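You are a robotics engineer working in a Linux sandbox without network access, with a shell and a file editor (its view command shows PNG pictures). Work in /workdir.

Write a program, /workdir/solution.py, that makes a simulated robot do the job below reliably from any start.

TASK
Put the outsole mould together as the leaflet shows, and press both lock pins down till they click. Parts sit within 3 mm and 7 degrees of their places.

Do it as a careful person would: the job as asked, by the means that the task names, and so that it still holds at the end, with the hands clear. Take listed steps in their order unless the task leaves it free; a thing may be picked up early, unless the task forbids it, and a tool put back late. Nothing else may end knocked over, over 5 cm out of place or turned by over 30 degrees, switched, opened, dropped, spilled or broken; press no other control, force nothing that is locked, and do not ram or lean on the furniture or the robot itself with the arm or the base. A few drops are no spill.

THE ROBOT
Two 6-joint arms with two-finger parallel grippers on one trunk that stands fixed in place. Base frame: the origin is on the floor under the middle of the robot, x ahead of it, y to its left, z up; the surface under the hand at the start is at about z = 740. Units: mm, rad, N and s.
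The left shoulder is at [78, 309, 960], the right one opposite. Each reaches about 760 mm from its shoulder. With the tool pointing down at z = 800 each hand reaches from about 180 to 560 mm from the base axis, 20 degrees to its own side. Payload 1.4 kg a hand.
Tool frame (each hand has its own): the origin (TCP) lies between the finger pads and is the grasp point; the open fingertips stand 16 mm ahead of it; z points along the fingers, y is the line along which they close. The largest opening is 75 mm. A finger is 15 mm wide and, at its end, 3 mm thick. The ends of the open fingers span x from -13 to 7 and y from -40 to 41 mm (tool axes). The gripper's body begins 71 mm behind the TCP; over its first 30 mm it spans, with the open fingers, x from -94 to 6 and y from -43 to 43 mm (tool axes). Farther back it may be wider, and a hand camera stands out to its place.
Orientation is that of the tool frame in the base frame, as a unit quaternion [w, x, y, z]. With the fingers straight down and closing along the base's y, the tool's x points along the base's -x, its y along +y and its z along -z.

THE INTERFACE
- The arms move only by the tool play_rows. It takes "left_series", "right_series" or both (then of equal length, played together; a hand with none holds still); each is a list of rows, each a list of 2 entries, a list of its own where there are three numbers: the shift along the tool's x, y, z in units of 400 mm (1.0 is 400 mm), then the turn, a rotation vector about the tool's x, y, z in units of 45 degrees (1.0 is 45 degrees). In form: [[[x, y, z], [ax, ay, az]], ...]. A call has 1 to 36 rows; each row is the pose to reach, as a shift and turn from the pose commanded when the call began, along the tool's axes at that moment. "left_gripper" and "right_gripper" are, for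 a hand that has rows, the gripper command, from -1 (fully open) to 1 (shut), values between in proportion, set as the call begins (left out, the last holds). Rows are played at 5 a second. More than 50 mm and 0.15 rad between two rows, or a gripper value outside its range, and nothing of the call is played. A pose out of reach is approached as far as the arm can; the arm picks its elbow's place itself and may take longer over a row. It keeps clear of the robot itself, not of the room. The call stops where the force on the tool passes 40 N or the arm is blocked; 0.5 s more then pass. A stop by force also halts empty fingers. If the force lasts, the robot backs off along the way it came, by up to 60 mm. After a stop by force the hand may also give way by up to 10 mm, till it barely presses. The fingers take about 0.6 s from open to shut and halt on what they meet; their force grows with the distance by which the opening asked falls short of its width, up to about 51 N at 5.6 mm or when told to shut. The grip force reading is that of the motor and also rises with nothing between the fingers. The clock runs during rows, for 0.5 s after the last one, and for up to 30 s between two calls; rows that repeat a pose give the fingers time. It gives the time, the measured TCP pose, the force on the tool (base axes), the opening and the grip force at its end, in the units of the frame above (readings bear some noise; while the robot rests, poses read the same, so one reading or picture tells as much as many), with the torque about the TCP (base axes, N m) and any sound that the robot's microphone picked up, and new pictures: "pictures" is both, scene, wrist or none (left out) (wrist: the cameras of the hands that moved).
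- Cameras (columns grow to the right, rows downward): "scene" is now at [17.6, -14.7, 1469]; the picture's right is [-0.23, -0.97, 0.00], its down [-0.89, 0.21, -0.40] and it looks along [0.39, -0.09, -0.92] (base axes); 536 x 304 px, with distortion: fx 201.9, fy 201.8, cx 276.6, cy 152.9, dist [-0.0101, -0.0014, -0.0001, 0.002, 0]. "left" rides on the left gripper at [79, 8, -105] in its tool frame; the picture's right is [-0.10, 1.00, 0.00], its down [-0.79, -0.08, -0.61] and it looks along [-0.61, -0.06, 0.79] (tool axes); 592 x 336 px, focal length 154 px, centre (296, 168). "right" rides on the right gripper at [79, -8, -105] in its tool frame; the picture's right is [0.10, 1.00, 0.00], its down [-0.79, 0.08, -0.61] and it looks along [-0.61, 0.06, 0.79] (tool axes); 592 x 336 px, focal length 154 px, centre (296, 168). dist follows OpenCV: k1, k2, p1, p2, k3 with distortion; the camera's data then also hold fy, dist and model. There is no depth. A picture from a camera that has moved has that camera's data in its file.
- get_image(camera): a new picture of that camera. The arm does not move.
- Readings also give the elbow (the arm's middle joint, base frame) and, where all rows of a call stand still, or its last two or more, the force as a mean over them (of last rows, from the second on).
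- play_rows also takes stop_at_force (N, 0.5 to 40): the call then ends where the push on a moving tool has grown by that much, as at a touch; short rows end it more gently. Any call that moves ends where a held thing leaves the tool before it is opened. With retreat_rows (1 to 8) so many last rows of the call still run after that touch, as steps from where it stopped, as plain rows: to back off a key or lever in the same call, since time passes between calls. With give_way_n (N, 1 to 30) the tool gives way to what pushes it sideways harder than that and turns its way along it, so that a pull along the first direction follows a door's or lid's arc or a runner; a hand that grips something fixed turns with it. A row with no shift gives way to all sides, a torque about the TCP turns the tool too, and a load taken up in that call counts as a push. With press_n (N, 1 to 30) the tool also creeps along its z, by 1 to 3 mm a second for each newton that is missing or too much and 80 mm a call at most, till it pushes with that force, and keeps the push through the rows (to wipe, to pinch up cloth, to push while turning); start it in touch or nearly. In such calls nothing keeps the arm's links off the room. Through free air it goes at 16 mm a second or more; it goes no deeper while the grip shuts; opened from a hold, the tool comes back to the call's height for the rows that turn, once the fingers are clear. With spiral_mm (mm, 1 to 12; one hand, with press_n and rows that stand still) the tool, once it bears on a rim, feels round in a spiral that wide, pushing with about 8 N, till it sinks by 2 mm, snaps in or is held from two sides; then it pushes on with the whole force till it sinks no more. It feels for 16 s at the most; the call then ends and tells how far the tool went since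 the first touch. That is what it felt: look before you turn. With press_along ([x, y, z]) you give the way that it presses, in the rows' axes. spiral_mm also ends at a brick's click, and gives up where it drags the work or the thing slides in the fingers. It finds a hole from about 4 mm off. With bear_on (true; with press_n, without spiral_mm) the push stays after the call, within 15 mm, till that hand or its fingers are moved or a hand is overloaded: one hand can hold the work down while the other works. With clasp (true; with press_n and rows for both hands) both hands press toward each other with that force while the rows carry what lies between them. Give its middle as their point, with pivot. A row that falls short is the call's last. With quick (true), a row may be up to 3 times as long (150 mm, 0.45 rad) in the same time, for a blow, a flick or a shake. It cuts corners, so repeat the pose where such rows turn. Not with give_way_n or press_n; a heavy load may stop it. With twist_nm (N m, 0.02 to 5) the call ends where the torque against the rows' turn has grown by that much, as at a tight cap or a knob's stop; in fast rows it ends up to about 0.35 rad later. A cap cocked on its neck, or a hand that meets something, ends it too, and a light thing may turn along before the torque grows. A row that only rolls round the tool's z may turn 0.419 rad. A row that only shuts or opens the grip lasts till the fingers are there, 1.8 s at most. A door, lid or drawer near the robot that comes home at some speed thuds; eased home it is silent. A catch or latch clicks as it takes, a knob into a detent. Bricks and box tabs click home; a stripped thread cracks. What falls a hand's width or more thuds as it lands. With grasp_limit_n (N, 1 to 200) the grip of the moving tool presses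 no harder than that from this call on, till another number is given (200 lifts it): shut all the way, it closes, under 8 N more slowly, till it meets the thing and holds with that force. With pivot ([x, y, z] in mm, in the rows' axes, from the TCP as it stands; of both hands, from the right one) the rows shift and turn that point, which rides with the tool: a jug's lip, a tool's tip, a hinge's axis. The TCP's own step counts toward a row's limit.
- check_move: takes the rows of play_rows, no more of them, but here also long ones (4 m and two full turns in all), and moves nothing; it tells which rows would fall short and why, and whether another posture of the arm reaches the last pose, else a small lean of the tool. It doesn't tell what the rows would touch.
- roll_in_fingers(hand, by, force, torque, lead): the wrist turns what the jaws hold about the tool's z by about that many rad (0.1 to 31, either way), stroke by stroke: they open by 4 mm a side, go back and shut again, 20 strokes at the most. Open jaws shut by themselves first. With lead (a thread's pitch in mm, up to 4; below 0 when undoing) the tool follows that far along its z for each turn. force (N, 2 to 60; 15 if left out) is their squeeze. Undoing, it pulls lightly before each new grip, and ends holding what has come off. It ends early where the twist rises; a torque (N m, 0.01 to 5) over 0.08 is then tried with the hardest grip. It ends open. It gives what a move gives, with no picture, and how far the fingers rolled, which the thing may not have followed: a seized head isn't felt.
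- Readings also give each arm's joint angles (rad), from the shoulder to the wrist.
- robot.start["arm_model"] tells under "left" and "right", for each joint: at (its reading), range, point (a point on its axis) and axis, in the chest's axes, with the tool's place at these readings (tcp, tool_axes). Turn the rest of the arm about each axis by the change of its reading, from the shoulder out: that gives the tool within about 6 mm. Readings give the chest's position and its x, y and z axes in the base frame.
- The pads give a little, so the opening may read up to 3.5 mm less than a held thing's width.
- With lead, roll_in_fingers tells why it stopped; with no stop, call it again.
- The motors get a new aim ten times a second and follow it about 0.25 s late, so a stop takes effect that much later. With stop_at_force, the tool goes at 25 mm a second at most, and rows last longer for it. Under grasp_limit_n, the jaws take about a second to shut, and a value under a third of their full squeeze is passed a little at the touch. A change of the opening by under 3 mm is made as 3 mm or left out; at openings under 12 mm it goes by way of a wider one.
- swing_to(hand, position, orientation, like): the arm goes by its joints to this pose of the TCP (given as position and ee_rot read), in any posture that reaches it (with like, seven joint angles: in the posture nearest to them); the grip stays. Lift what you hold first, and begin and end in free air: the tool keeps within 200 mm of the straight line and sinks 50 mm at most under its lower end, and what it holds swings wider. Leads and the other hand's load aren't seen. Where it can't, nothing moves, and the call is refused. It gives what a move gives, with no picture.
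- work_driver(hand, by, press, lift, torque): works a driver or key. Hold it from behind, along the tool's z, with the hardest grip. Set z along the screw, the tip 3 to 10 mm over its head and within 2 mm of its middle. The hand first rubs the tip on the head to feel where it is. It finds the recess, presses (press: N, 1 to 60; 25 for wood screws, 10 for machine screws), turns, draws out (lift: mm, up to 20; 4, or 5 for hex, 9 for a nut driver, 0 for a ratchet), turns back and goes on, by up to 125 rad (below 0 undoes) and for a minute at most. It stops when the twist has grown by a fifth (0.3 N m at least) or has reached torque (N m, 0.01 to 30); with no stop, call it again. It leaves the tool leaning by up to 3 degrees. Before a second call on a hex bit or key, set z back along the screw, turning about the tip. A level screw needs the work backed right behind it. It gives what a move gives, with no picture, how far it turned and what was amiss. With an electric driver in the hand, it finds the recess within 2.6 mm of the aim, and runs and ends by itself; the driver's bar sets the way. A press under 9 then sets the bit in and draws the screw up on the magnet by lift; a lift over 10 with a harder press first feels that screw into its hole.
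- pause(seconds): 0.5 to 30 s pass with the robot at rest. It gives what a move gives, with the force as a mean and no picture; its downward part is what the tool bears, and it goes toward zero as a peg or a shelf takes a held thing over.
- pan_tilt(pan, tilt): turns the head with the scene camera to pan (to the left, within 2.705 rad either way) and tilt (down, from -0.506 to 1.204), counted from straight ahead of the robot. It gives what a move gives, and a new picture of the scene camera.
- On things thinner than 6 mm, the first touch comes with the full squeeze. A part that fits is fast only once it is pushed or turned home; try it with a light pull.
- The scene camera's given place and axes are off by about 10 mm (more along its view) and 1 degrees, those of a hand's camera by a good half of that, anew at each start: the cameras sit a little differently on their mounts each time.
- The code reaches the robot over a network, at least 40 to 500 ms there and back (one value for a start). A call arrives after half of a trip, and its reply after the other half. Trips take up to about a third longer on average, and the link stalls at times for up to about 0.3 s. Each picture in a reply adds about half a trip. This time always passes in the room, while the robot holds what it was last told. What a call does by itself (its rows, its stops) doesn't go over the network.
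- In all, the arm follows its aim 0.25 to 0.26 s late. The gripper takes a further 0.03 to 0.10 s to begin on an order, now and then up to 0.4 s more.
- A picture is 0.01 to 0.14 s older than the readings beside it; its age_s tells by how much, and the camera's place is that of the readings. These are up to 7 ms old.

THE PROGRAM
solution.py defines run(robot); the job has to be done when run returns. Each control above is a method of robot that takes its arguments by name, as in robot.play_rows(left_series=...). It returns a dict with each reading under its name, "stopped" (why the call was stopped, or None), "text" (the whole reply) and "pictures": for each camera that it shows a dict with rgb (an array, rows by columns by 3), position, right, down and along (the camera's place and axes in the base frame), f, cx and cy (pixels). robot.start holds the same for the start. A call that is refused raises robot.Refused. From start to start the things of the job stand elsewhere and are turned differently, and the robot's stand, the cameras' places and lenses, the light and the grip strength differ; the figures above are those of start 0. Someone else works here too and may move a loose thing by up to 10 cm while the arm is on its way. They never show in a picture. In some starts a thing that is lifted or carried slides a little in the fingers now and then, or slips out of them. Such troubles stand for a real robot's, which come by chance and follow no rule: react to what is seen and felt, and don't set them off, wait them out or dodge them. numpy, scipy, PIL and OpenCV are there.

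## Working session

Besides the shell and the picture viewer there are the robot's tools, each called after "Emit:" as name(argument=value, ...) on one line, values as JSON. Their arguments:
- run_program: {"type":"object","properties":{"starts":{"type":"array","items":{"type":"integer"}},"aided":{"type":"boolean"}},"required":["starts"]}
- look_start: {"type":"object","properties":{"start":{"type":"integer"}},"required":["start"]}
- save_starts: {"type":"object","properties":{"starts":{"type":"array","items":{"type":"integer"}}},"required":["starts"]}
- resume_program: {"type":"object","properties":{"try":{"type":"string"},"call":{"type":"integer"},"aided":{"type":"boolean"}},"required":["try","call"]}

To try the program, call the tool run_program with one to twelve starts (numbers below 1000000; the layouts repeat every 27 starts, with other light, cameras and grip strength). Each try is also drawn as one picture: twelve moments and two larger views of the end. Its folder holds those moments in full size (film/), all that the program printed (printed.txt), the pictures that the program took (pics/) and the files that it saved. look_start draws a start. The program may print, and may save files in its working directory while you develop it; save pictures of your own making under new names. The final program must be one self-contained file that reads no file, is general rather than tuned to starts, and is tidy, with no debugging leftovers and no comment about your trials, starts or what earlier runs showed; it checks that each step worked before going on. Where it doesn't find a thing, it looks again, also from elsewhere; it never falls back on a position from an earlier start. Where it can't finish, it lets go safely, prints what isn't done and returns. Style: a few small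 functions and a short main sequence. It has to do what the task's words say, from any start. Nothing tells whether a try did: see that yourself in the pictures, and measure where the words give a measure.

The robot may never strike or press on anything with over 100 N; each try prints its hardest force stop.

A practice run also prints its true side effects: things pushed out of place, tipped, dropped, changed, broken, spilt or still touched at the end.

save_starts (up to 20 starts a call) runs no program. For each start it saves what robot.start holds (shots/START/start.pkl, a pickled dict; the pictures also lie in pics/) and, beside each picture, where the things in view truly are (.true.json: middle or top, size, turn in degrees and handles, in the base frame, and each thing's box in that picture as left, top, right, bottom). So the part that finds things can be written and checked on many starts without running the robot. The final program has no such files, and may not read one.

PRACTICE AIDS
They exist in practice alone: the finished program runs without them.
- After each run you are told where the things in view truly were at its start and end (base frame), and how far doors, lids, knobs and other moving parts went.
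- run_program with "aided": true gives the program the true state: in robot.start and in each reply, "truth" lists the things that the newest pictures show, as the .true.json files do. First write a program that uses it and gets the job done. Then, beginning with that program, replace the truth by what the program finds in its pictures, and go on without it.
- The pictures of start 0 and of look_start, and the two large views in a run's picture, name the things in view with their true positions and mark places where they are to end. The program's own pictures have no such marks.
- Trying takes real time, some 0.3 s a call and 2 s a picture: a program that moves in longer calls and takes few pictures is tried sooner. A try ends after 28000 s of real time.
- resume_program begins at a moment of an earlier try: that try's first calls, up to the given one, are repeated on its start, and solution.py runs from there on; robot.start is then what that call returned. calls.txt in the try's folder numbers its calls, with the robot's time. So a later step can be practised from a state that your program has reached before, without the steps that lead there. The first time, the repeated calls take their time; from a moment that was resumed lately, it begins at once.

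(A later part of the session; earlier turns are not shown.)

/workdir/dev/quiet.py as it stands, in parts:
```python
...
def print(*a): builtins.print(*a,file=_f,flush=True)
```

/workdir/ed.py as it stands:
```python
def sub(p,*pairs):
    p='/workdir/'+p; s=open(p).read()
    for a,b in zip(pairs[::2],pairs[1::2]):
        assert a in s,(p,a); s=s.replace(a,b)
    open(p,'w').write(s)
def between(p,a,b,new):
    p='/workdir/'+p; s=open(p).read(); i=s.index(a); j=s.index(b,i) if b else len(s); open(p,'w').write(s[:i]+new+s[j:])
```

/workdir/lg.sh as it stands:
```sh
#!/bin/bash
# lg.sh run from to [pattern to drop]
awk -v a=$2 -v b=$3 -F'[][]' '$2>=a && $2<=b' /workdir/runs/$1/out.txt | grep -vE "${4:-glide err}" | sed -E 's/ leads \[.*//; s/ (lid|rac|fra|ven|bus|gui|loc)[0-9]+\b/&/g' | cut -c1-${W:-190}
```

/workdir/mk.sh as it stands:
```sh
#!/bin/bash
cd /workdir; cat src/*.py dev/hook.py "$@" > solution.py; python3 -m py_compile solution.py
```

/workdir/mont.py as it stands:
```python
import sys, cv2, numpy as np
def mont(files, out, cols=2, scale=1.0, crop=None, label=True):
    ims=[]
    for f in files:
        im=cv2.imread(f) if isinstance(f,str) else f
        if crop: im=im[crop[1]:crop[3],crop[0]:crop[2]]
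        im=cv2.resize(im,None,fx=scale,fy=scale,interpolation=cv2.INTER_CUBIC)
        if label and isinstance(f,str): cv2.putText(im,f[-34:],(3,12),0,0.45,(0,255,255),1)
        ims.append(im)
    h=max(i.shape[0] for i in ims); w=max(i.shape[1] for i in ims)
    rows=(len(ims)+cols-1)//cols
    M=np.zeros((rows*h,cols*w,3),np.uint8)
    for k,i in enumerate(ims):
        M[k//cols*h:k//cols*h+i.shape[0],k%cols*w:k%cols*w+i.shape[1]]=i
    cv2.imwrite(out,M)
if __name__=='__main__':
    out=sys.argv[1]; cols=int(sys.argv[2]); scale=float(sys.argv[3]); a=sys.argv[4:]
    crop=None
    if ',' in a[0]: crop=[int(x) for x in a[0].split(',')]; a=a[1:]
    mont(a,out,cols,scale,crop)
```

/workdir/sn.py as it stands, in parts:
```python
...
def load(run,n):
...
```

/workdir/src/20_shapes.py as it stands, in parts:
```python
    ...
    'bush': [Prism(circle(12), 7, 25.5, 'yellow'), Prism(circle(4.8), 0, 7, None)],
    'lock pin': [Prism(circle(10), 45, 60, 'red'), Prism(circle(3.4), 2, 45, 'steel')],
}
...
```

```bash
cd /workdir; W=250 ./lg.sh 032_start2 0 200 'glide err|KEYS|look|recognise' | sed -E 's/ yaw [-0-9.]+//; s/lock pin //g'
```

```text
[4] == plan [-186. 26.9 10.1] up [30. 48.8] true err [-0.1 0.3 0. ] yaw 148 tilt 90 | l c15.0 w7 p15/15 y58/90 o19 tilt0.00 -> None [-210. -218. 10.] 3.9s
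[11]  grip 0 moved [-1.9 1.3 -0.3] w 6.6 T [-178.5 43.8 18.4]
[18]  urge lag [-0.4 -2.6 18.8] [-0.4 -0.4 0.7] F [0.4 -0.4 2.6] [-210.1 -220.2 27.5] up [-0.7 57.3] err [-0.8 -0.2 0.2] lid[495 111 805]t0 vent[495 54 800]t0 vent[495 178 800]t0
[20]  grip 14.6 moved [-0.1 0.3 0.3] w 14.6 T [-210.4 -201.7 36.3]
[25] == plan [-113. -248.7 10.1] up [-40.3 40.7] true err [0.9 -3.7 0. ] yaw 226 tilt 90 | l c11.0 w20 p-25/65 y135/44 o32 tilt-0.00 -> [119. -1. 33.] 0.3s
[32]  grip 0 moved [-0.3 -0.1 -0.3] w 18.6 T [-152.1 -207.9 18.8]
[35] == feel [0.7 0.7] 4 0 goal [118.8 -1. 32.8]
[46]  urge lag [-1. -1.8 -7.3] [-1.1 0.4 0. ] F [-1.5 -0.5 1. ] [118.1 -3.1 48.6] up [3.2 3. ] err [0.5 -0.5 -0.5] lid[495 111 805]t0 vent[495 54 800]t0 pin[496 -9 820]t4
[47]  urge lag [0.3 -1.5 -6.2] [-0.5 0.6 0.1] F [1.8 1.2 3.8] [118.5 -2.9 46.5] up [0.8 -0. ] err [0.6 0.1 -1.5] lid[495 111 805]t0 vent[495 54 800]t0 pin[494 -8 819]t1
[48]  urge lag [1.2 -1.4 -3.9] [-0.4 0.1 -0.2] F [2.2 3.1 2.7] [120. -2.7 30.5] up [0.3 -0.2] err [1.8 -0.8 -1.5] lid[495 111 805]t0 vent[495 54 800]t0 pin[495 -8 803]t1
[50] == sunk True [0.3 1.2 -1.2] true err [0.9 1.8 -0.4] tilt 1
[51] == out [119.4 1.2 84.9] up [-0.1 -1.2] err [0.1 0.5 0.9] lid[497 110 805]t0 vent[497 52 800]t0 pin[497 -9 855]t4
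[51] == feel [0.7 0.7] 4 0 goal [118.8 -1. 32.8]
[58]  urge lag [-0.6 -2.9 -4. ] [-0.9 0.5 -0.1] F [-0.9 -2.2 4.2] [118.4 -4.2 52. ] up [3.2 2.8] err [-1.1 -1.7 -2.1] lid[497 110 805]t0 vent[497 51 800]t0 pin[496 -11 825]t3
[59]  urge lag [-1.4 -3.3 -8. ] [-1.2 0.7 0.1] F [1.8 1.9 2.1] [116.7 -5.5 44.7] up [0.9 0.6] err [-1.1 -1.1 -2.4] lid[496 110 805]t0 vent[495 52 800]t0 pin[493 -8 818]t2
[60]  urge lag [-1.5 -2.6 -7.3] [-1. 0.4 0. ] F [1.7 3.6 2.5] [116.9 -4.6 25.2] up [0.6 0.4] err [-1.1 -2.3 -2.8] lid[496 110 805]t0 vent[495 52 800]t0 pin[495 -8 799]t2
[62] == sunk True [-2.6 -0.4 -5.5] true err [-1.7 0.5 -0.7] tilt 2
[63] == out [116.5 0.1 81.8] up [0.5 -0.3] err [-2.5 2. 0.8] lid[496 110 805]t0 vent[495 52 800]t0 pin[495 -9 852]t2
[63] == feel [0.7 0.7] 4 0 goal [118.8 -1. 32.9]
[76]  urge lag [-2.3 -4.5 -9.9] [-1.6 0.8 -0.1] F [-1.9 -2.4 1.5] [116.4 -6.4 46.1] up [3.6 3.5] err [-1.9 -2.5 -1. ] lid[496 110 805]t0 vent[495 52 800]t0 pin[495 -10 818]t4
[77]  urge lag [-1.9 -3.8 -8.4] [-1. 0.8 -0.2] F [1.1 -1.4 2.6] [116.2 -5.8 44.3] up [1. 0.5] err [-1.6 -2.6 -1.7] lid[496 111 805]t0 vent[495 52 800]t0 pin[494 -8 817]t2
[78]  urge lag [-2.2 -2.9 -9.4] [-1.4 0.7 -0. ] F [1.9 1.2 3.1] [115.9 -5.3 22.7] up [0.9 0.9] err [-1.9 -2.8 -2.3] lid[496 111 805]t0 vent[495 52 800]t0 pin[495 -8 796]t1
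[80] == sunk True [-2.2 -0.3 -8.2] true err [-1.2 0.8 -0.4] tilt 1
[81]  grip 26.6 moved [-0.1 0.1 0. ] w 26.6 T [112.2 -7.1 80.1]
[86] == seated True [116.8 -1.5 27.4] up [0.8 0.3] true err [-2.1 -1.3 2.4] yaw 210 tilt 1
[86] == press [116.8 -1.5 27.4] up [0.8 0.3] true err [-2.1 -1.3 2.4] yaw 210 tilt 1
[93]  urge lag [0.9 -0.7 -0.7] [-0.4 -0.1 -0.1] F [0.3 -0.2 5.3] T [118.5 -2.8 103.9] lid[497 110 805]t0 pin[497 -9 796]t1
[94]  urge lag [0.1 -2.1 -1. ] [-0.4 -0.1 -0. ] F [1.3 3.3 7.4] T [117.7 -4.1 103.7] lid[497 110 805]t0 pin[497 -9 796]t1
[95]  urge lag [-0.7 -4.3 -3.8] [-1.3 0.2 -0.1] F [-3. -3.9 11.5] T [116.9 -6.3 100.9] lid[497 110 805]t0 pin[496 -9 796]t2
[96]  urge lag [-2.3 -6.9 -6.2] [-1.7 0.4 -0.2] F [-1.4 -2.8 11.1] T [115.3 -9. 98.4] lid[497 110 805]t0 pin[496 -8 794]t4
[97]  urge lag [-2.3 -7.4 -7.2] [-2.1 0.5 -0.1] F [-1.9 -2.8 14.7] T [115.3 -9.5 97.5] lid[497 110 805]t0 pin[496 -8 794]t4
[98]  urge lag [-2.3 -8.6 -8.9] [-2.4 0.5 -0.1] F [0. 0. 18.] T [115.3 -10.7 95.7] lid[497 111 805]t0 pin[496 -8 794]t4
[99]  urge lag [-1.1 -11.8 -12.7] [-3. 0.6 -0.4] F [0.7 0.7 21.9] T [116.5 -13.9 91.9] lid[497 111 805]t0 pin[496 -8 792]t5
[100] SOUND heard: snap
[101] TROUBLE the left arm was stopped: None
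[101] == recover 0.0
[105] == plan [-209.7 -219.8 24.5] up [-1.9 57.2] true err [-1. 8.1 12.7] yaw 182 tilt 90 | l c8.1 w20 p-38/56 y92/74 o32 tilt-0.01 -> [-121. -0. 33.] 0.1s
[107] TROUBLE the is not where it was
[107] p)
 CHECK[13]=(0,state(c)); pin_trials(c,SEATS[13],3); CHECK[14]=(len(LOG),state(c)); pin_trials(c,SEATS[14],3); c.park(c.arm)
```

```bash
cd /workdir; ls runs/032_start2/o00[89]* runs/032_start2/o01*; python3 - <<'E'
import pickle
st,L=pickle.load(open('/workdir/runs/032_start2/log.pkl','rb'))
for i in (18,100): 
    print(i,L[i-1][0],[l[:200] for l in L[i-1][2]['text'].split('\n') if not l.startswith(('right','chest','head','truth'))])
for i,l in enumerate(L,1):
    if i>77 and l[2].get('pictures'): print(i,[(x['name'][-4:],x['centre'],x['tilt']) for x in l[2]['truth'] if x['name'] in('air vent','pouring bush','mould lid')])
E
```

```text
runs/032_start2/o0080.jpg
runs/032_start2/o0084.jpg
runs/032_start2/o0086.jpg
runs/032_start2/o0089.jpg
runs/032_start2/o0092.jpg
runs/032_start2/o0105.jpg
runs/032_start2/o0107.jpg
18 play_rows ['t: 746.3', 'left_position: [295.9, 321.1, 777.8]', 'left_ee_rot: [0.157, 0.044, 0.986, 0.028]', 'left_wrist_force: [-0.4, -0.4, 2.6]', 'left_torque: [-0.02, 0.03, 0.01]', 'left_width: 6.6', 'left_grasp_force: 54.1', 'left_joint angles: [-0.044, 0.122, 0.0, 2.62, 0.08, 1.599, -0.138]', 'left_elbow: [112.0, 301.9, 1222.0]', "left hand out of reach, approached as far as the arm can: row 2 (row 2: the arm would meet the robot's body; short by 7.0 mm and 0.0 rad)", "left joints allow a turn about the tool's z of: [2.094, 0.0]"]
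100 play_rows ['t: 896.1', 'left_position: [488.5, -18.4, 834.3]', 'left_ee_rot: [0.216, 0.356, 0.907, -0.061]', 'left_wrist_force: [5.2, -3.0, 25.1]', 'left_torque: [0.01, 0.21, 0.01]', 'left_width: 0.0', 'left_grasp_force: 39.2', 'left_joint angles: [0.648, 0.878, 0.0, 1.169, 0.642, 1.571, -0.099]', 'left_elbow: [238.0, 164.9, 1128.8]', "left joints allow a turn about the tool's z of: [1.92, -2.269]", 'heard: snap']
80 [(' lid', [496.0, 111.0, 805.0], 0), ('vent', [495.0, 52.0, 800.0], 0), ('bush', [498.0, 146.0, 803.0], 0)]
84 [(' lid', [497.0, 110.0, 805.0], 0), ('bush', [498.0, 146.0, 803.0], 0)]
86 [(' lid', [497.0, 110.0, 805.0], 0), ('vent', [630.0, 47.0, 750.0], 30), ('bush', [498.0, 146.0, 803.0], 0)]
89 [(' lid', [497.0, 110.0, 805.0], 0), ('vent', [630.0, 47.0, 750.0], 30), ('bush', [498.0, 146.0, 803.0], 0)]
92 [(' lid', [497.0, 110.0, 805.0], 0), ('vent', [630.0, 47.0, 750.0], 30), ('bush', [498.0, 146.0, 803.0], 0)]
105 [(' lid', [497.0, 111.0, 805.0], 0), ('vent', [630.0, 47.0, 750.0], 30), ('bush', [498.0, 146.0, 803.0], 0)]
107 [(' lid', [497.0, 111.0, 805.0], 0), ('bush', [498.0, 146.0, 803.0], 0)]
```

```bash
cd /workdir; W=200 ./lg.sh 032_start2 78 84 'KEYS'| cut -c1-170;  python3 mont.py v/a.png 2 0.6 runs/032_start2/o0075.jpg runs/032_start2/o0080.jpg runs/032_start2/o0084.jpg runs/032_start2/o0105.jpg 2>&1 | tail -1; ls runs/032_start2/o007*
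```

```text
[78]  urge lag [-2.2 -2.9 -9.4] [-1.4 0.7 -0. ] F [1.9 1.2 3.1] lock pin [115.9 -5.3 22.7] up [0.9 0.9] yaw 44.8 err [-1.9 -2.8 -2.3] lid[496 111 805]t0 vent[495 52 800]t
[80] look l [112. -7. 80.] inn [0. 2.3 0. ] bas72 ven29 gui67 toe70 arc68 fra47 lid42 loc77 q3 0.5 | lock pin [116.7 -1.3 24.6] up [0.6 0.1] yaw 44.6 err [-1.2 0.8 -0.4]
[80] == sunk True [-2.2 -0.3 -8.2] true err [-1.2 0.8 -0.4] yaw 213 tilt 1
[81]  grip 26.6 moved [-0.1 0.1 0. ] w 26.6 T [112.2 -7.1 80.1]
[82]  glide err [-0.3 0.7 -0.1] [0.2 -0.2 -0. ] F [-0.5 -0.5 -2.1] T [111.8 -6.4 110. ]
[84] look l [111. -8. 109.] inn [-0.3 -1.7 -0.1] bas47 ven0 gui38 toe57 arc79 fra6 lid30 loc33 q3 0.5 | 
runs/032_start2/o0071.jpg
runs/032_start2/o0075.jpg
```

View /workdir/v/a.png

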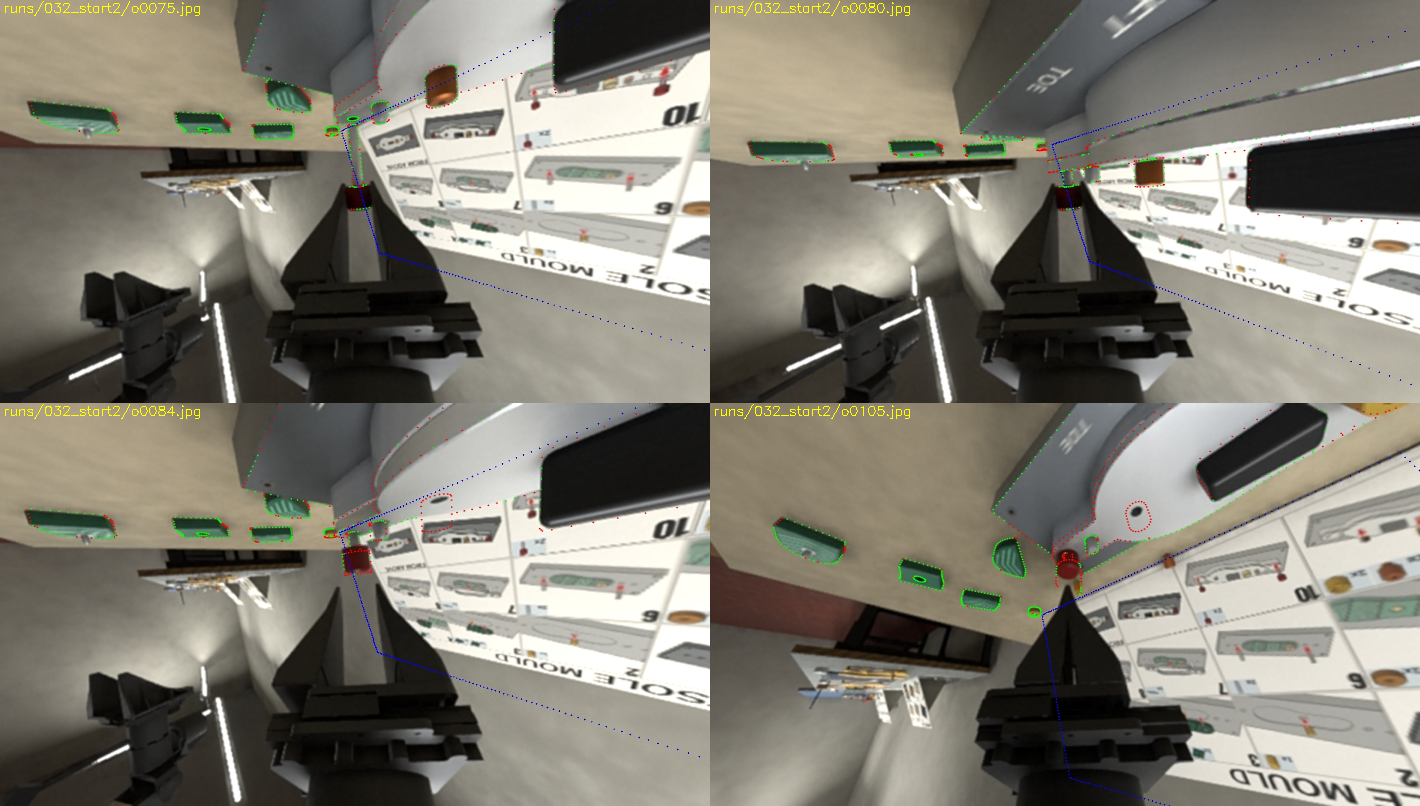

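```bash
cd /workdir; python3 - <<'E'
import pickle
st,L=pickle.load(open('/workdir/runs/032_start2/log.pkl','rb'))
for i,l in enumerate(L,1):
    if 77<i<85: print(i,l[0],l[2]['t'],l[2]['left_position'],l[2]['left_wrist_force'],[(x['name'][-4:],x['centre'],x['tilt'],x['yaw']) for x in l[2]['truth'] if x['name'] in('air vent','mould lid','lock pin')],[x for x in l[2]['text'].split('\n') if 'heard' in x or 'reach' in x])
print([x for x in L[79][2]['truth'] if x['name'] in ('air vent','lock pin')])
E
cat runs/032_start2/calls.txt | sed -n '400,408p' | cut -c1-150
```

```text
78 play_rows 859.1 [490.8, -13.1, 837.3] [1.2, -1.9, 3.1] [(' lid', [496.0, 111.0, 805.0], 0, -91.0), ('vent', [495.0, 52.0, 800.0], 0, -147.0), (' pin', [495.0, -8.0, 796.0], 1, 123.0), (' pin', [300.0, 320.0, 750.0], 90, 92.0)] []
79 swing_to 860.0 [491.7, -13.2, 838.3] [0.3, -0.6, 1.4] [(' lid', [496.0, 111.0, 805.0], 0, -91.0), ('vent', [495.0, 52.0, 800.0], 0, -147.0), (' pin', [495.0, -8.0, 796.0], 1, 123.0), (' pin', [300.0, 320.0, 750.0], 90, 92.0)] []
80 play_rows 860.9 [491.6, -13.3, 838.3] [0.9, -0.2, -0.3] [(' lid', [496.0, 111.0, 805.0], 0, -91.0), ('vent', [495.0, 52.0, 800.0], 0, -147.0), (' pin', [495.0, -8.0, 796.0], 1, 123.0), (' pin', [300.0, 320.0, 750.0], 90, 92.0)] []
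81 play_rows 863.6 [491.6, -13.4, 838.3] [-1.0, 0.6, -0.3] [(' lid', [497.0, 110.0, 805.0], 0, -90.0), ('vent', [630.0, 47.0, 750.0], 30, -130.0), (' pin', [497.0, -9.0, 796.0], 1, 120.0), (' pin', [300.0, 320.0, 750.0], 90, 92.0)] []
82 play_rows 865.2 [492.8, -12.4, 868.2] [-0.5, 0.5, -2.1] [(' lid', [497.0, 110.0, 805.0], 0, -90.0), ('vent', [630.0, 47.0, 750.0], 30, -130.0), (' pin', [497.0, -9.0, 796.0], 1, 120.0), (' pin', [300.0, 320.0, 750.0], 90, 92.0)] []
83 swing_to 866.1 [492.4, -12.5, 867.2] [0.1, -1.0, 1.2] [(' lid', [497.0, 110.0, 805.0], 0, -90.0), ('vent', [630.0, 47.0, 750.0], 30, -130.0), (' pin', [497.0, -9.0, 796.0], 1, 120.0), (' pin', [300.0, 320.0, 750.0], 90, 92.0)] []
84 play_rows 867.0 [492.1, -12.9, 867.3] [0.4, -1.0, -0.8] [(' lid', [497.0, 110.0, 805.0], 0, -90.0), (' pin', [497.0, -9.0, 796.0], 1, 120.0), (' pin', [300.0, 320.0, 750.0], 90, 92.0)] []
[{'name': 'air vent', 'centre': [495.0, 52.0, 800.0], 'size': [13.0, 13.0, 20.0], 'yaw': -147.0, 'tilt': 0, 'foot_top_z': [791.0, 810.0]}, {'name': 'lock pin', 'centre': [495.0, -8.0, 796.0], 'size': [20.0, 20.0, 60.0], 'yaw': 123.0, 'tilt': 1, 'foot_top_z': [766.0, 827.0]}, {'name': 'lock pin', 'centre': [300.0, 320.0, 750.0], 'size': [20.0, 20.0, 60.0], 'yaw': 92.0, 'tilt': 90, 'foot_top_z': [738.0, 762.0]}]
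400 857.0 s play_rows
401 859.1 s play_rows
402 860.0 s swing_to
403 860.9 s play_rows
404 863.6 s play_rows
405 865.2 s play_rows
406 866.1 s swing_to
407 867.0 s play_rows
408 871.6 s play_rows
```

```bash
cd /workdir; cat > dev/e8.py <<'E'
def T(o): return [(x['name'][-4:],x['centre'],x['tilt'],x['yaw']) for x in o['truth'] if x['name'] in('air vent','mould lid','lock pin','mould frame','guide pin') and x['centre'][1]<150]
def main(robot):
    Z=[[[0,0,0],[0,0,0]]]
    def P(tag,n=1,**k):
        o=robot.play_rows(left_series=Z*n,**k); builtins.print(tag,o['t'],o['left_width'],o['left_grasp_force'],o['left_wrist_force'],T(o),[x for x in o['text'].split('\n') if 'heard' in x])
    P('pic',pictures='both'); P('wait',15)
    for w in (14,17,20,23,26.6): P(w,3,left_gripper=1-2*w/75)
E
./mk.sh dev/e8.py
```

```text
(no output)
```

Emit:
resume_program(try="032_start2", call=403, aided=true)

```text
start 2: the program ran to its end; ended at 873 s after 7 calls; force stops 0; side effects: none; picture: runs/033_start2/film.png
truly, at the start (base frame, mm): heel tread plate middle [327.0, -238.0, 752.0], turned 88.0 degrees; arch tread plate middle [425.0, -214.0, 747.0], turned -75.0 degrees; ball tread plate middle [515.0, -224.0, 747.0], turned 112.0 degrees; toe tread plate middle [489.0, -101.0, 747.0], turned -133.0 degrees; size stamp middle [595.0, -74.0, 750.0], turned 149.0 degrees; heel filler middle [609.0, -196.0, 745.0], turned -7.0 degrees; mould frame middle [377.0, 0.0, 751.0], turned 79.0 degrees; mould lid middle [478.0, 348.0, 755.0], turned 1.0 degrees; guide pin middle [567.0, 435.0, 782.0], turned -90.0 degrees; air vent middle [353.0, 435.0, 776.0], turned -90.0 degrees; air vent middle [319.0, 435.0, 776.0], turned -90.0 degrees; pouring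 bush middle [393.0, 435.0, 779.0], turned -90.0 degrees; lock pin middle [274.0, 246.0, 750.0], turned 136.0 degrees; lock pin middle [550.0, 280.0, 750.0], turned 58.0 degrees; mould leaflet middle [731.0, 49.0, 873.0], turned -90.0 degrees
truly, at the end (base frame, mm): heel tread plate middle [327.0, -238.0, 752.0], turned 88.0 degrees; arch tread plate middle [425.0, -214.0, 747.0], turned -75.0 degrees; ball tread plate middle [515.0, -224.0, 747.0], turned 112.0 degrees; toe tread plate middle [489.0, -101.0, 747.0], turned -133.0 degrees; size stamp middle [595.0, -74.0, 750.0], turned 149.0 degrees; heel filler middle [609.0, -196.0, 745.0], turned -7.0 degrees; mould frame middle [496.0, 110.0, 779.0], turned -90.0 degrees; mould lid middle [497.0, 110.0, 805.0], turned -90.0 degrees; air vent middle [501.0, 52.0, 803.0], turned -142.0 degrees; guide pin middle [497.0, 16.0, 780.0], turned -128.0 degrees; lock pin middle [497.0, -9.0, 796.0], turned 125.0 degrees; lock pin middle [300.0, 320.0, 750.0], turned 92.0 degrees; mould leaflet middle [731.0, 49.0, 873.0], turned -90.0 degrees
pic 861.8 18.6 54.2 [-0.4, 0.2, 0.6] [('rame', [496.0, 110.0, 779.0], 0, -90.0), (' lid', [496.0, 111.0, 805.0], 0, -91.0), ('vent', [495.0, 52.0, 800.0], 0, -147.0), (' pin', [496.0, 16.0, 780.0], 3, -124.0), (' pin', [495.0, -8.0, 796.0], 1, 123.0)] []
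wait 865.7 18.6 54.0 [-0.1, 0.2, 0.1] [('rame', [496.0, 110.0, 779.0], 0, -90.0), (' lid', [496.0, 111.0, 805.0], 0, -91.0), ('vent', [495.0, 52.0, 800.0], 0, -147.0), (' pin', [496.0, 16.0, 780.0], 3, -124.0), (' pin', [495.0, -8.0, 796.0], 1, 123.0)] []
14 867.0 18.6 33.0 [0.6, -0.6, 0.3] [('rame', [496.0, 110.0, 779.0], 0, -90.0), (' lid', [496.0, 111.0, 805.0], 0, -91.0), ('vent', [495.0, 52.0, 800.0], 0, -147.0), (' pin', [496.0, 16.0, 780.0], 3, -124.0), (' pin', [495.0, -8.0, 796.0], 1, 123.0)] []
17 868.2 19.2 12.9 [-0.1, -0.4, -0.6] [('rame', [496.0, 110.0, 779.0], 0, -90.0), (' lid', [496.0, 111.0, 805.0], 0, -91.0), ('vent', [495.0, 52.0, 800.0], 0, -147.0), (' pin', [496.0, 16.0, 780.0], 3, -124.0), (' pin', [495.0, -8.0, 796.0], 1, 123.0)] []
20 870.3 20.2 0.1 [0.4, 0.7, 1.0] [('rame', [496.0, 110.0, 779.0], 0, -90.0), (' lid', [497.0, 110.0, 805.0], 0, -90.0), ('vent', [501.0, 52.0, 803.0], 31, -142.0), (' pin', [497.0, 16.0, 780.0], 0, -128.0), (' pin', [497.0, -9.0, 796.0], 1, 125.0)] []
23 871.6 23.2 0.0 [-0.3, 0.0, -0.1] [('rame', [496.0, 110.0, 779.0], 0, -90.0), (' lid', [497.0, 110.0, 805.0], 0, -90.0), ('vent', [501.0, 52.0, 803.0], 31, -142.0), (' pin', [497.0, 16.0, 780.0], 0, -128.0), (' pin', [497.0, -9.0, 796.0], 1, 125.0)] []
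26.6 872.9 26.2 0.1 [0.2, 0.2, 1.0] [('rame', [496.0, 110.0, 779.0], 0, -90.0), (' lid', [497.0, 110.0, 805.0], 0, -90.0), ('vent', [501.0, 52.0, 803.0], 31, -142.0), (' pin', [497.0, 16.0, 780.0], 0, -128.0), (' pin', [497.0, -9.0, 796.0], 1, 125.0)] []
```

```bash
cd /workdir; cat > dev/e8.py <<'E'
def T(o): return ' '.join(f"{x['name'][:4]}{x['name'][-3:]}{np.int32(x['centre'])}t{x['tilt']}" for x in o['truth'] if x['name'] in('air vent','mould lid','lock pin','guide pin') and x['centre'][1]<150)
def main(robot):
    last=[robot.start]
    def P(tag,d=(0,0,0),n=3,**k):
        q=last[0]['left_ee_rot']; R=Rotation.from_quat(np.roll(q,-1)).as_matrix()
        o=robot.play_rows(left_series=[[list(R.T@np.array(d)*(i+1)/n/400),[0,0,0]] for i in range(n)],**k); last[0]=o
        builtins.print(tag,o['left_width'],o['left_position'],o['left_wrist_force'],T(o),*[x for x in o['text'].split('\n') if 'heard' in x]); return o
    def pin(): return np.array([x['centre'] for x in last[0]['truth'] if x['name']=='lock pin' and x['centre'][1]<150][0])
    P('pic',pictures='both')
    exec(EXP)
EXP='''
while pin()[2]<808: P('up',(0,0,7))
P('open',left_gripper=0.3); P('wait',n=5)
'''
E
./mk.sh dev/e8.py
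```

```text
(no output)
```

Emit:
resume_program(try="032_start2", call=403, aided=true)

```text
start 2: the program ran to its end; ended at 869 s after 6 calls; force stops 0; side effects: none; picture: runs/034_start2/film.png
truly, at the start (base frame, mm): heel tread plate middle [327.0, -238.0, 752.0], turned 88.0 degrees; arch tread plate middle [425.0, -214.0, 747.0], turned -75.0 degrees; ball tread plate middle [515.0, -224.0, 747.0], turned 112.0 degrees; toe tread plate middle [489.0, -101.0, 747.0], turned -133.0 degrees; size stamp middle [595.0, -74.0, 750.0], turned 149.0 degrees; heel filler middle [609.0, -196.0, 745.0], turned -7.0 degrees; mould frame middle [377.0, 0.0, 751.0], turned 79.0 degrees; mould lid middle [478.0, 348.0, 755.0], turned 1.0 degrees; guide pin middle [567.0, 435.0, 782.0], turned -90.0 degrees; air vent middle [353.0, 435.0, 776.0], turned -90.0 degrees; air vent middle [319.0, 435.0, 776.0], turned -90.0 degrees; pouring bush middle [393.0, 435.0, 779.0], turned -90.0 degrees; lock pin middle [274.0, 246.0, 750.0], turned 136.0 degrees; lock pin middle [550.0, 280.0, 750.0], turned 58.0 degrees; mould leaflet middle [731.0, 49.0, 873.0], turned -90.0 degrees
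truly, at the end (base frame, mm): heel tread plate middle [327.0, -238.0, 752.0], turned 88.0 degrees; arch tread plate middle [425.0, -214.0, 747.0], turned -75.0 degrees; ball tread plate middle [515.0, -224.0, 747.0], turned 112.0 degrees; toe tread plate middle [489.0, -101.0, 747.0], turned -133.0 degrees; size stamp middle [595.0, -74.0, 750.0], turned 149.0 degrees; heel filler middle [609.0, -196.0, 745.0], turned -7.0 degrees; mould frame middle [497.0, 110.0, 779.0], turned -90.0 degrees; mould lid middle [497.0, 110.0, 805.0], turned -90.0 degrees; air vent middle [485.0, 34.0, 805.0], turned 144.0 degrees; guide pin middle [497.0, 16.0, 780.0], turned -123.0 degrees; lock pin middle [497.0, -9.0, 796.0], turned 124.0 degrees; lock pin middle [300.0, 320.0, 750.0], turned 92.0 degrees; mould leaflet middle [731.0, 49.0, 873.0], turned -90.0 degrees
pic 18.6 [491.7, -13.3, 838.3] [0.7, 0.2, 0.4] moullid[496 111 805]t0 air ent[495  52 800]t0 guidpin[496  16 780]t3 lockpin[495  -8 796]t1
up 18.6 [491.8, -13.3, 838.9] [0.3, 0.2, -2.5] moullid[496 111 805]t0 air ent[495  52 800]t0 guidpin[496  16 780]t3 lockpin[495  -8 796]t1
up 18.6 [491.7, -13.2, 844.4] [-0.7, -0.5, -3.7] moullid[496 111 805]t0 air ent[495  52 800]t0 guidpin[496  16 780]t3 lockpin[495  -8 802]t1
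up 18.6 [491.4, -13.1, 851.9] [1.2, -1.1, -4.6] moullid[496 111 805]t0 air ent[495  52 800]t0 guidpin[496  16 780]t3 lockpin[495  -8 809]t1
open 26.6 [490.1, -12.2, 849.5] [0.3, -0.8, -2.8] moullid[497 110 805]t0 air ent[485  34 805]t91 guidpin[497  16 780]t0 lockpin[497  -9 796]t1
wait 26.6 [490.2, -12.2, 849.7] [1.3, -1.2, -3.0] moullid[497 110 805]t0 air ent[485  34 805]t91 guidpin[497  16 780]t0 lockpin[497  -9 796]t1
```

```bash
cd /workdir; python3 - <<'E'
from ed import *
between('dev/e8.py',"EXP='''",None,"""EXP='''
for k in range(10):
    if pin()[0]>=497: break
    P('side',(3,-1.5,0))
P('open',left_gripper=0.3); P('wait',n=5)
'''
""")
E
./mk.sh dev/e8.py
```

```text
(no output)
```

Emit:
resume_program(try="032_start2", call=403, aided=true)

```text
start 2: the program ran to its end; ended at 869 s after 6 calls; force stops 0; side effects: none; picture: runs/035_start2/film.png
truly, at the start (base frame, mm): heel tread plate middle [327.0, -238.0, 752.0], turned 88.0 degrees; arch tread plate middle [425.0, -214.0, 747.0], turned -75.0 degrees; ball tread plate middle [515.0, -224.0, 747.0], turned 112.0 degrees; toe tread plate middle [489.0, -101.0, 747.0], turned -133.0 degrees; size stamp middle [595.0, -74.0, 750.0], turned 149.0 degrees; heel filler middle [609.0, -196.0, 745.0], turned -7.0 degrees; mould frame middle [377.0, 0.0, 751.0], turned 79.0 degrees; mould lid middle [478.0, 348.0, 755.0], turned 1.0 degrees; guide pin middle [567.0, 435.0, 782.0], turned -90.0 degrees; air vent middle [353.0, 435.0, 776.0], turned -90.0 degrees; air vent middle [319.0, 435.0, 776.0], turned -90.0 degrees; pouring bush middle [393.0, 435.0, 779.0], turned -90.0 degrees; lock pin middle [274.0, 246.0, 750.0], turned 136.0 degrees; lock pin middle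 [550.0, 280.0, 750.0], turned 58.0 degrees; mould leaflet middle [731.0, 49.0, 873.0], turned -90.0 degrees
truly, at the end (base frame, mm): heel tread plate middle [327.0, -238.0, 752.0], turned 88.0 degrees; arch tread plate middle [425.0, -214.0, 747.0], turned -75.0 degrees; ball tread plate middle [515.0, -224.0, 747.0], turned 112.0 degrees; toe tread plate middle [489.0, -101.0, 747.0], turned -133.0 degrees; size stamp middle [595.0, -74.0, 750.0], turned 149.0 degrees; heel filler middle [609.0, -196.0, 745.0], turned -7.0 degrees; mould frame middle [497.0, 110.0, 779.0], turned -90.0 degrees; mould lid middle [496.0, 110.0, 805.0], turned -90.0 degrees; air vent middle [496.0, 50.0, 803.0], turned -146.0 degrees; guide pin middle [497.0, 16.0, 780.0], turned -123.0 degrees; lock pin middle [497.0, -9.0, 796.0], turned 123.0 degrees; lock pin middle [300.0, 320.0, 750.0], turned 92.0 degrees; mould leaflet middle [731.0, 49.0, 873.0], turned -90.0 degrees
pic 18.6 [491.7, -13.3, 838.3] [0.7, 0.2, 0.4] moullid[496 111 805]t0 air ent[495  52 800]t0 guidpin[496  16 780]t3 lockpin[495  -8 796]t1
side 18.6 [492.5, -13.0, 837.9] [-3.7, 2.2, 2.1] moullid[496 110 805]t0 air ent[496  50 803]t23 guidpin[497  16 780]t0 lockpin[496  -9 796]t2
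side 18.6 [493.0, -13.1, 837.5] [-6.6, 4.1, 4.6] moullid[496 110 805]t0 air ent[496  50 803]t23 guidpin[497  16 780]t0 lockpin[496  -9 796]t2
side 18.6 [493.5, -13.7, 837.4] [-7.6, 5.9, 5.9] moullid[496 110 805]t0 air ent[496  50 803]t23 guidpin[497  16 780]t0 lockpin[497  -9 796]t1
open 26.6 [495.4, -15.3, 838.3] [-4.0, 2.5, 2.3] moullid[496 110 805]t0 air ent[496  50 803]t23 guidpin[497  16 780]t0 lockpin[497  -9 796]t1
wait 26.6 [495.5, -15.4, 838.3] [-3.5, 2.8, 1.9] moullid[496 110 805]t0 air ent[496  50 803]t23 guidpin[497  16 780]t0 lockpin[497  -9 796]t1
```

```bash
cd /workdir; python3 - <<'E'
from ed import *
between('dev/e8.py',"EXP='''",None,"""EXP='''
for k in range(6): P('side',(0.7,-0.3,0))
for k in range(7): P('back',(-2.5,1,0))
for k in range(7): P('side',(2.5,-1,0))
'''
""")
sub('dev/e8.py',"""t{x['tilt']}" for""","""t{x['tilt']}y{x['yaw']:.0f}" for""","{x['name'][:4]}{x['name'][-3:]}","{x['name'][:1]}{x['name'][-3:]}","'lock pin','guide pin')","'lock pin','guide pin','mould frame')","o['left_width'],o['left_position'],o['left_wrist_force'],T(o)","np.round(np.array(o['left_position'])%100,1),np.int32(o['left_wrist_force']),re.sub(' +',' ',T(o))")
E
./mk.sh dev/e8.py
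```

```text
(no output)
```

Emit:
resume_program(try="032_start2", call=403, aided=true)

```text
start 2: the program ran to its end; ended at 888 s after 21 calls; force stops 0; side effects: md lock0 is still touched; picture: runs/036_start2/film.png
truly, at the start (base frame, mm): heel tread plate middle [327.0, -238.0, 752.0], turned 88.0 degrees; arch tread plate middle [425.0, -214.0, 747.0], turned -75.0 degrees; ball tread plate middle [515.0, -224.0, 747.0], turned 112.0 degrees; toe tread plate middle [489.0, -101.0, 747.0], turned -133.0 degrees; size stamp middle [595.0, -74.0, 750.0], turned 149.0 degrees; heel filler middle [609.0, -196.0, 745.0], turned -7.0 degrees; mould frame middle [377.0, 0.0, 751.0], turned 79.0 degrees; mould lid middle [478.0, 348.0, 755.0], turned 1.0 degrees; guide pin middle [567.0, 435.0, 782.0], turned -90.0 degrees; air vent middle [353.0, 435.0, 776.0], turned -90.0 degrees; air vent middle [319.0, 435.0, 776.0], turned -90.0 degrees; pouring bush middle [393.0, 435.0, 779.0], turned -90.0 degrees; lock pin middle [274.0, 246.0, 750.0], turned 136.0 degrees; lock pin middle [550.0, 280.0, 750.0], turned 58.0 degrees; mould leaflet middle [731.0, 49.0, 873.0], turned -90.0 degrees
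truly, at the end (base frame, mm): heel tread plate middle [327.0, -238.0, 752.0], turned 88.0 degrees; arch tread plate middle [425.0, -214.0, 747.0], turned -75.0 degrees; ball tread plate middle [515.0, -224.0, 747.0], turned 112.0 degrees; toe tread plate middle [489.0, -101.0, 747.0], turned -133.0 degrees; size stamp middle [595.0, -74.0, 750.0], turned 149.0 degrees; heel filler middle [609.0, -196.0, 745.0], turned -7.0 degrees; mould frame middle [496.0, 110.0, 779.0], turned -90.0 degrees; mould lid middle [497.0, 110.0, 805.0], turned -91.0 degrees; air vent middle [511.0, 52.0, 805.0], turned -93.0 degrees; guide pin middle [497.0, 16.0, 780.0], turned -121.0 degrees; lock pin middle [496.0, -9.0, 796.0], turned 123.0 degrees; lock pin middle [300.0, 320.0, 750.0], turned 92.0 degrees; mould leaflet middle [731.0, 49.0, 873.0], turned -90.0 degrees
95 52 800]t0y-147 gpin[496 16 780]t3y-124 lpin[495 -8 796]t1y123
side [91.6 85.8 37.9] [-3  1  1] mame[496 110 779]t0y-90 mlid[496 111 805]t0y-91 aent[496 52 800]t0y-147 gpin[496 16 780]t3y-124 lpin[495 -8 796]t1y123
side [92.8 86.9 37.8] [-4  3  2] mame[497 110 779]t0y-90 mlid[497 110 805]t0y-90 aent[512 52 805]t90y-92 gpin[497 16 780]t0y-121 lpin[496 -9 796]t2y123
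back [92.5 86.1 38.2] [-1  0  1] mame[497 110 779]t0y-90 mlid[497 110 805]t0y-90 aent[512 52 805]t90y-92 gpin[497 16 780]t0y-121 lpin[496 -9 796]t2y123
back [92.4 86.3 38.3] [2 0 0] mame[497 110 779]t0y-90 mlid[497 110 805]t0y-90 aent[512 52 805]t90y-92 gpin[497 16 780]t0y-121 lpin[496 -9 796]t2y123
back [91.8 86.4 38.5] [ 3 -2 -2] mame[497 110 779]t0y-90 mlid[497 110 805]t0y-90 aent[512 52 805]t90y-92 gpin[497 16 780]t0y-121 lpin[496 -9 796]t3y123
back [90.9 86.  38.5] [ 6 -5 -5] mame[497 110 779]t0y-90 mlid[497 110 805]t0y-90 aent[511 52 805]t90y-92 gpin[497 16 780]t0y-121 lpin[496 -9 796]t3y123
back [89.7 85.8 38.9] [ 9 -6 -6] mame[496 110 779]t0y-90 mlid[497 110 805]t0y-90 aent[511 52 805]t90y-93 gpin[497 16 780]t0y-121 lpin[496 -9 796]t4y123
back [89.9 87.1 39.5] [ 13 -10 -10] mame[496 110 779]t0y-90 mlid[497 110 805]t0y-91 aent[511 52 805]t90y-93 gpin[497 16 780]t0y-121 lpin[495 -8 796]t4y123
back [88.9 86.9 39.5] [ 12 -10  -9] mame[496 110 779]t0y-90 mlid[496 110 805]t0y-91 aent[511 52 805]t90y-93 gpin[497 16 780]t0y-121 lpin[495 -8 796]t4y123
side [88.9 86.8 39.3] [10 -7 -7] mame[496 110 779]t0y-90 mlid[496 110 805]t0y-91 aent[511 52 805]t90y-93 gpin[497 16 780]t0y-121 lpin[495 -8 796]t4y123
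side [89.3 87.2 39.1] [ 5 -5 -7] mame[496 110 779]t0y-90 mlid[496 110 805]t0y-91 aent[511 52 805]t90y-93 gpin[497 16 780]t0y-121 lpin[495 -8 797]t4y123
side [90.1 87.3 38.8] [ 0  0 -2] mame[496 110 779]t0y-90 mlid[497 110 805]t0y-91 aent[511 52 805]t90y-93 gpin[497 16 780]t0y-121 lpin[495 -8 797]t4y123
side [90.8 87.7 38.9] [ 1  0 -2] mame[496 110 779]t0y-90 mlid[497 110 805]t0y-91 aent[511 52 805]t90y-93 gpin[497 16 780]t0y-121 lpin[496 -9 797]t4y123
side [91.4 87.5 38.3] [-4  2  1] mame[496 110 779]t0y-90 mlid[497 110 805]t0y-91 aent[511 52 805]t90y-93 gpin[497 16 780]t0y-121 lpin[496 -9 797]t3y123
side [91.7 86.9 38.5] [-5  3  2] mame[496 110 779]t0y-90 mlid[497 110 805]t0y-91 aent[511 52 805]t90y-93 gpin[497 16 780]t0y-121 lpin[496 -9 796]t3y123
side [92.5 87.  38.1] [-6  4  4] mame[496 110 779]t0y-90 mlid[497 110 805]t0y-91 aent[511 52 805]t90y-93 gpin[497 16 780]t0y-121 lpin[496 -9 796]t2y123
```

```bash
cd /workdir; cat runs/036_start2/printed.txt
```

```text
pic [91.7 86.7 38.3] [0 0 0] mame[496 110 779]t0y-90 mlid[496 111 805]t0y-91 aent[495 52 800]t0y-147 gpin[496 16 780]t3y-124 lpin[495 -8 796]t1y123
side [91.8 86.8 38.2] [-1  0  0] mame[496 110 779]t0y-90 mlid[496 111 805]t0y-91 aent[495 52 800]t0y-147 gpin[496 16 780]t3y-124 lpin[495 -8 796]t1y123
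side [91.9 86.8 38.2] [-2  1  1] mame[496 110 779]t0y-90 mlid[496 111 805]t0y-91 aent[495 52 800]t0y-147 gpin[496 16 780]t3y-124 lpin[495 -8 796]t1y123
side [91.9 86.8 38.2] [-2  2  0] mame[496 110 779]t0y-90 mlid[496 111 805]t0y-91 aent[495 52 800]t0y-147 gpin[496 16 780]t3y-124 lpin[495 -8 796]t1y123
side [92.1 86.8 38.2] [-3  1  1] mame[496 110 779]t0y-90 mlid[496 111 805]t0y-91 aent[495 52 800]t0y-147 gpin[496 16 780]t3y-124 lpin[495 -8 796]t1y123
side [91.6 85.8 37.9] [-3  1  1] mame[496 110 779]t0y-90 mlid[496 111 805]t0y-91 aent[496 52 800]t0y-147 gpin[496 16 780]t3y-124 lpin[495 -8 796]t1y123
side [92.8 86.9 37.8] [-4  3  2] mame[497 110 779]t0y-90 mlid[497 110 805]t0y-90 aent[512 52 805]t90y-92 gpin[497 16 780]t0y-121 lpin[496 -9 796]t2y123
back [92.5 86.1 38.2] [-1  0  1] mame[497 110 779]t0y-90 mlid[497 110 805]t0y-90 aent[512 52 805]t90y-92 gpin[497 16 780]t0y-121 lpin[496 -9 796]t2y123
back [92.4 86.3 38.3] [2 0 0] mame[497 110 779]t0y-90 mlid[497 110 805]t0y-90 aent[512 52 805]t90y-92 gpin[497 16 780]t0y-121 lpin[496 -9 796]t2y123
back [91.8 86.4 38.5] [ 3 -2 -2] mame[497 110 779]t0y-90 mlid[497 110 805]t0y-90 aent[512 52 805]t90y-92 gpin[497 16 780]t0y-121 lpin[496 -9 796]t3y123
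back [90.9 86.  38.5] [ 6 -5 -5] mame[497 110 779]t0y-90 mlid[497 110 805]t0y-90 aent[511 52 805]t90y-92 gpin[497 16 780]t0y-121 lpin[496 -9 796]t3y123
back [89.7 85.8 38.9] [ 9 -6 -6] mame[496 110 779]t0y-90 mlid[497 110 805]t0y-90 aent[511 52 805]t90y-93 gpin[497 16 780]t0y-121 lpin[496 -9 796]t4y123
back [89.9 87.1 39.5] [ 13 -10 -10] mame[496 110 779]t0y-90 mlid[497 110 805]t0y-91 aent[511 52 805]t90y-93 gpin[497 16 780]t0y-121 lpin[495 -8 796]t4y123
back [88.9 86.9 39.5] [ 12 -10  -9] mame[496 110 779]t0y-90 mlid[496 110 805]t0y-91 aent[511 52 805]t90y-93 gpin[497 16 780]t0y-121 lpin[495 -8 796]t4y123
side [88.9 86.8 39.3] [10 -7 -7] mame[496 110 779]t0y-90 mlid[496 110 805]t0y-91 aent[511 52 805]t90y-93 gpin[497 16 780]t0y-121 lpin[495 -8 796]t4y123
side [89.3 87.2 39.1] [ 5 -5 -7] mame[496 110 779]t0y-90 mlid[496 110 805]t0y-91 aent[511 52 805]t90y-93 gpin[497 16 780]t0y-121 lpin[495 -8 797]t4y123
side [90.1 87.3 38.8] [ 0  0 -2] mame[496 110 779]t0y-90 mlid[497 110 805]t0y-91 aent[511 52 805]t90y-93 gpin[497 16 780]t0y-121 lpin[495 -8 797]t4y123
side [90.8 87.7 38.9] [ 1  0 -2] mame[496 110 779]t0y-90 mlid[497 110 805]t0y-91 aent[511 52 805]t90y-93 gpin[497 16 780]t0y-121 lpin[496 -9 797]t4y123
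side [91.4 87.5 38.3] [-4  2  1] mame[496 110 779]t0y-90 mlid[497 110 805]t0y-91 aent[511 52 805]t90y-93 gpin[497 16 780]t0y-121 lpin[496 -9 797]t3y123
side [91.7 86.9 38.5] [-5  3  2] mame[496 110 779]t0y-90 mlid[497 110 805]t0y-91 aent[511 52 805]t90y-93 gpin[497 16 780]t0y-121 lpin[496 -9 796]t3y123
side [92.5 87.  38.1] [-6  4  4] mame[496 110 779]t0y-90 mlid[497 110 805]t0y-91 aent[511 52 805]t90y-93 gpin[497 16 780]t0y-121 lpin[496 -9 796]t2y123
```

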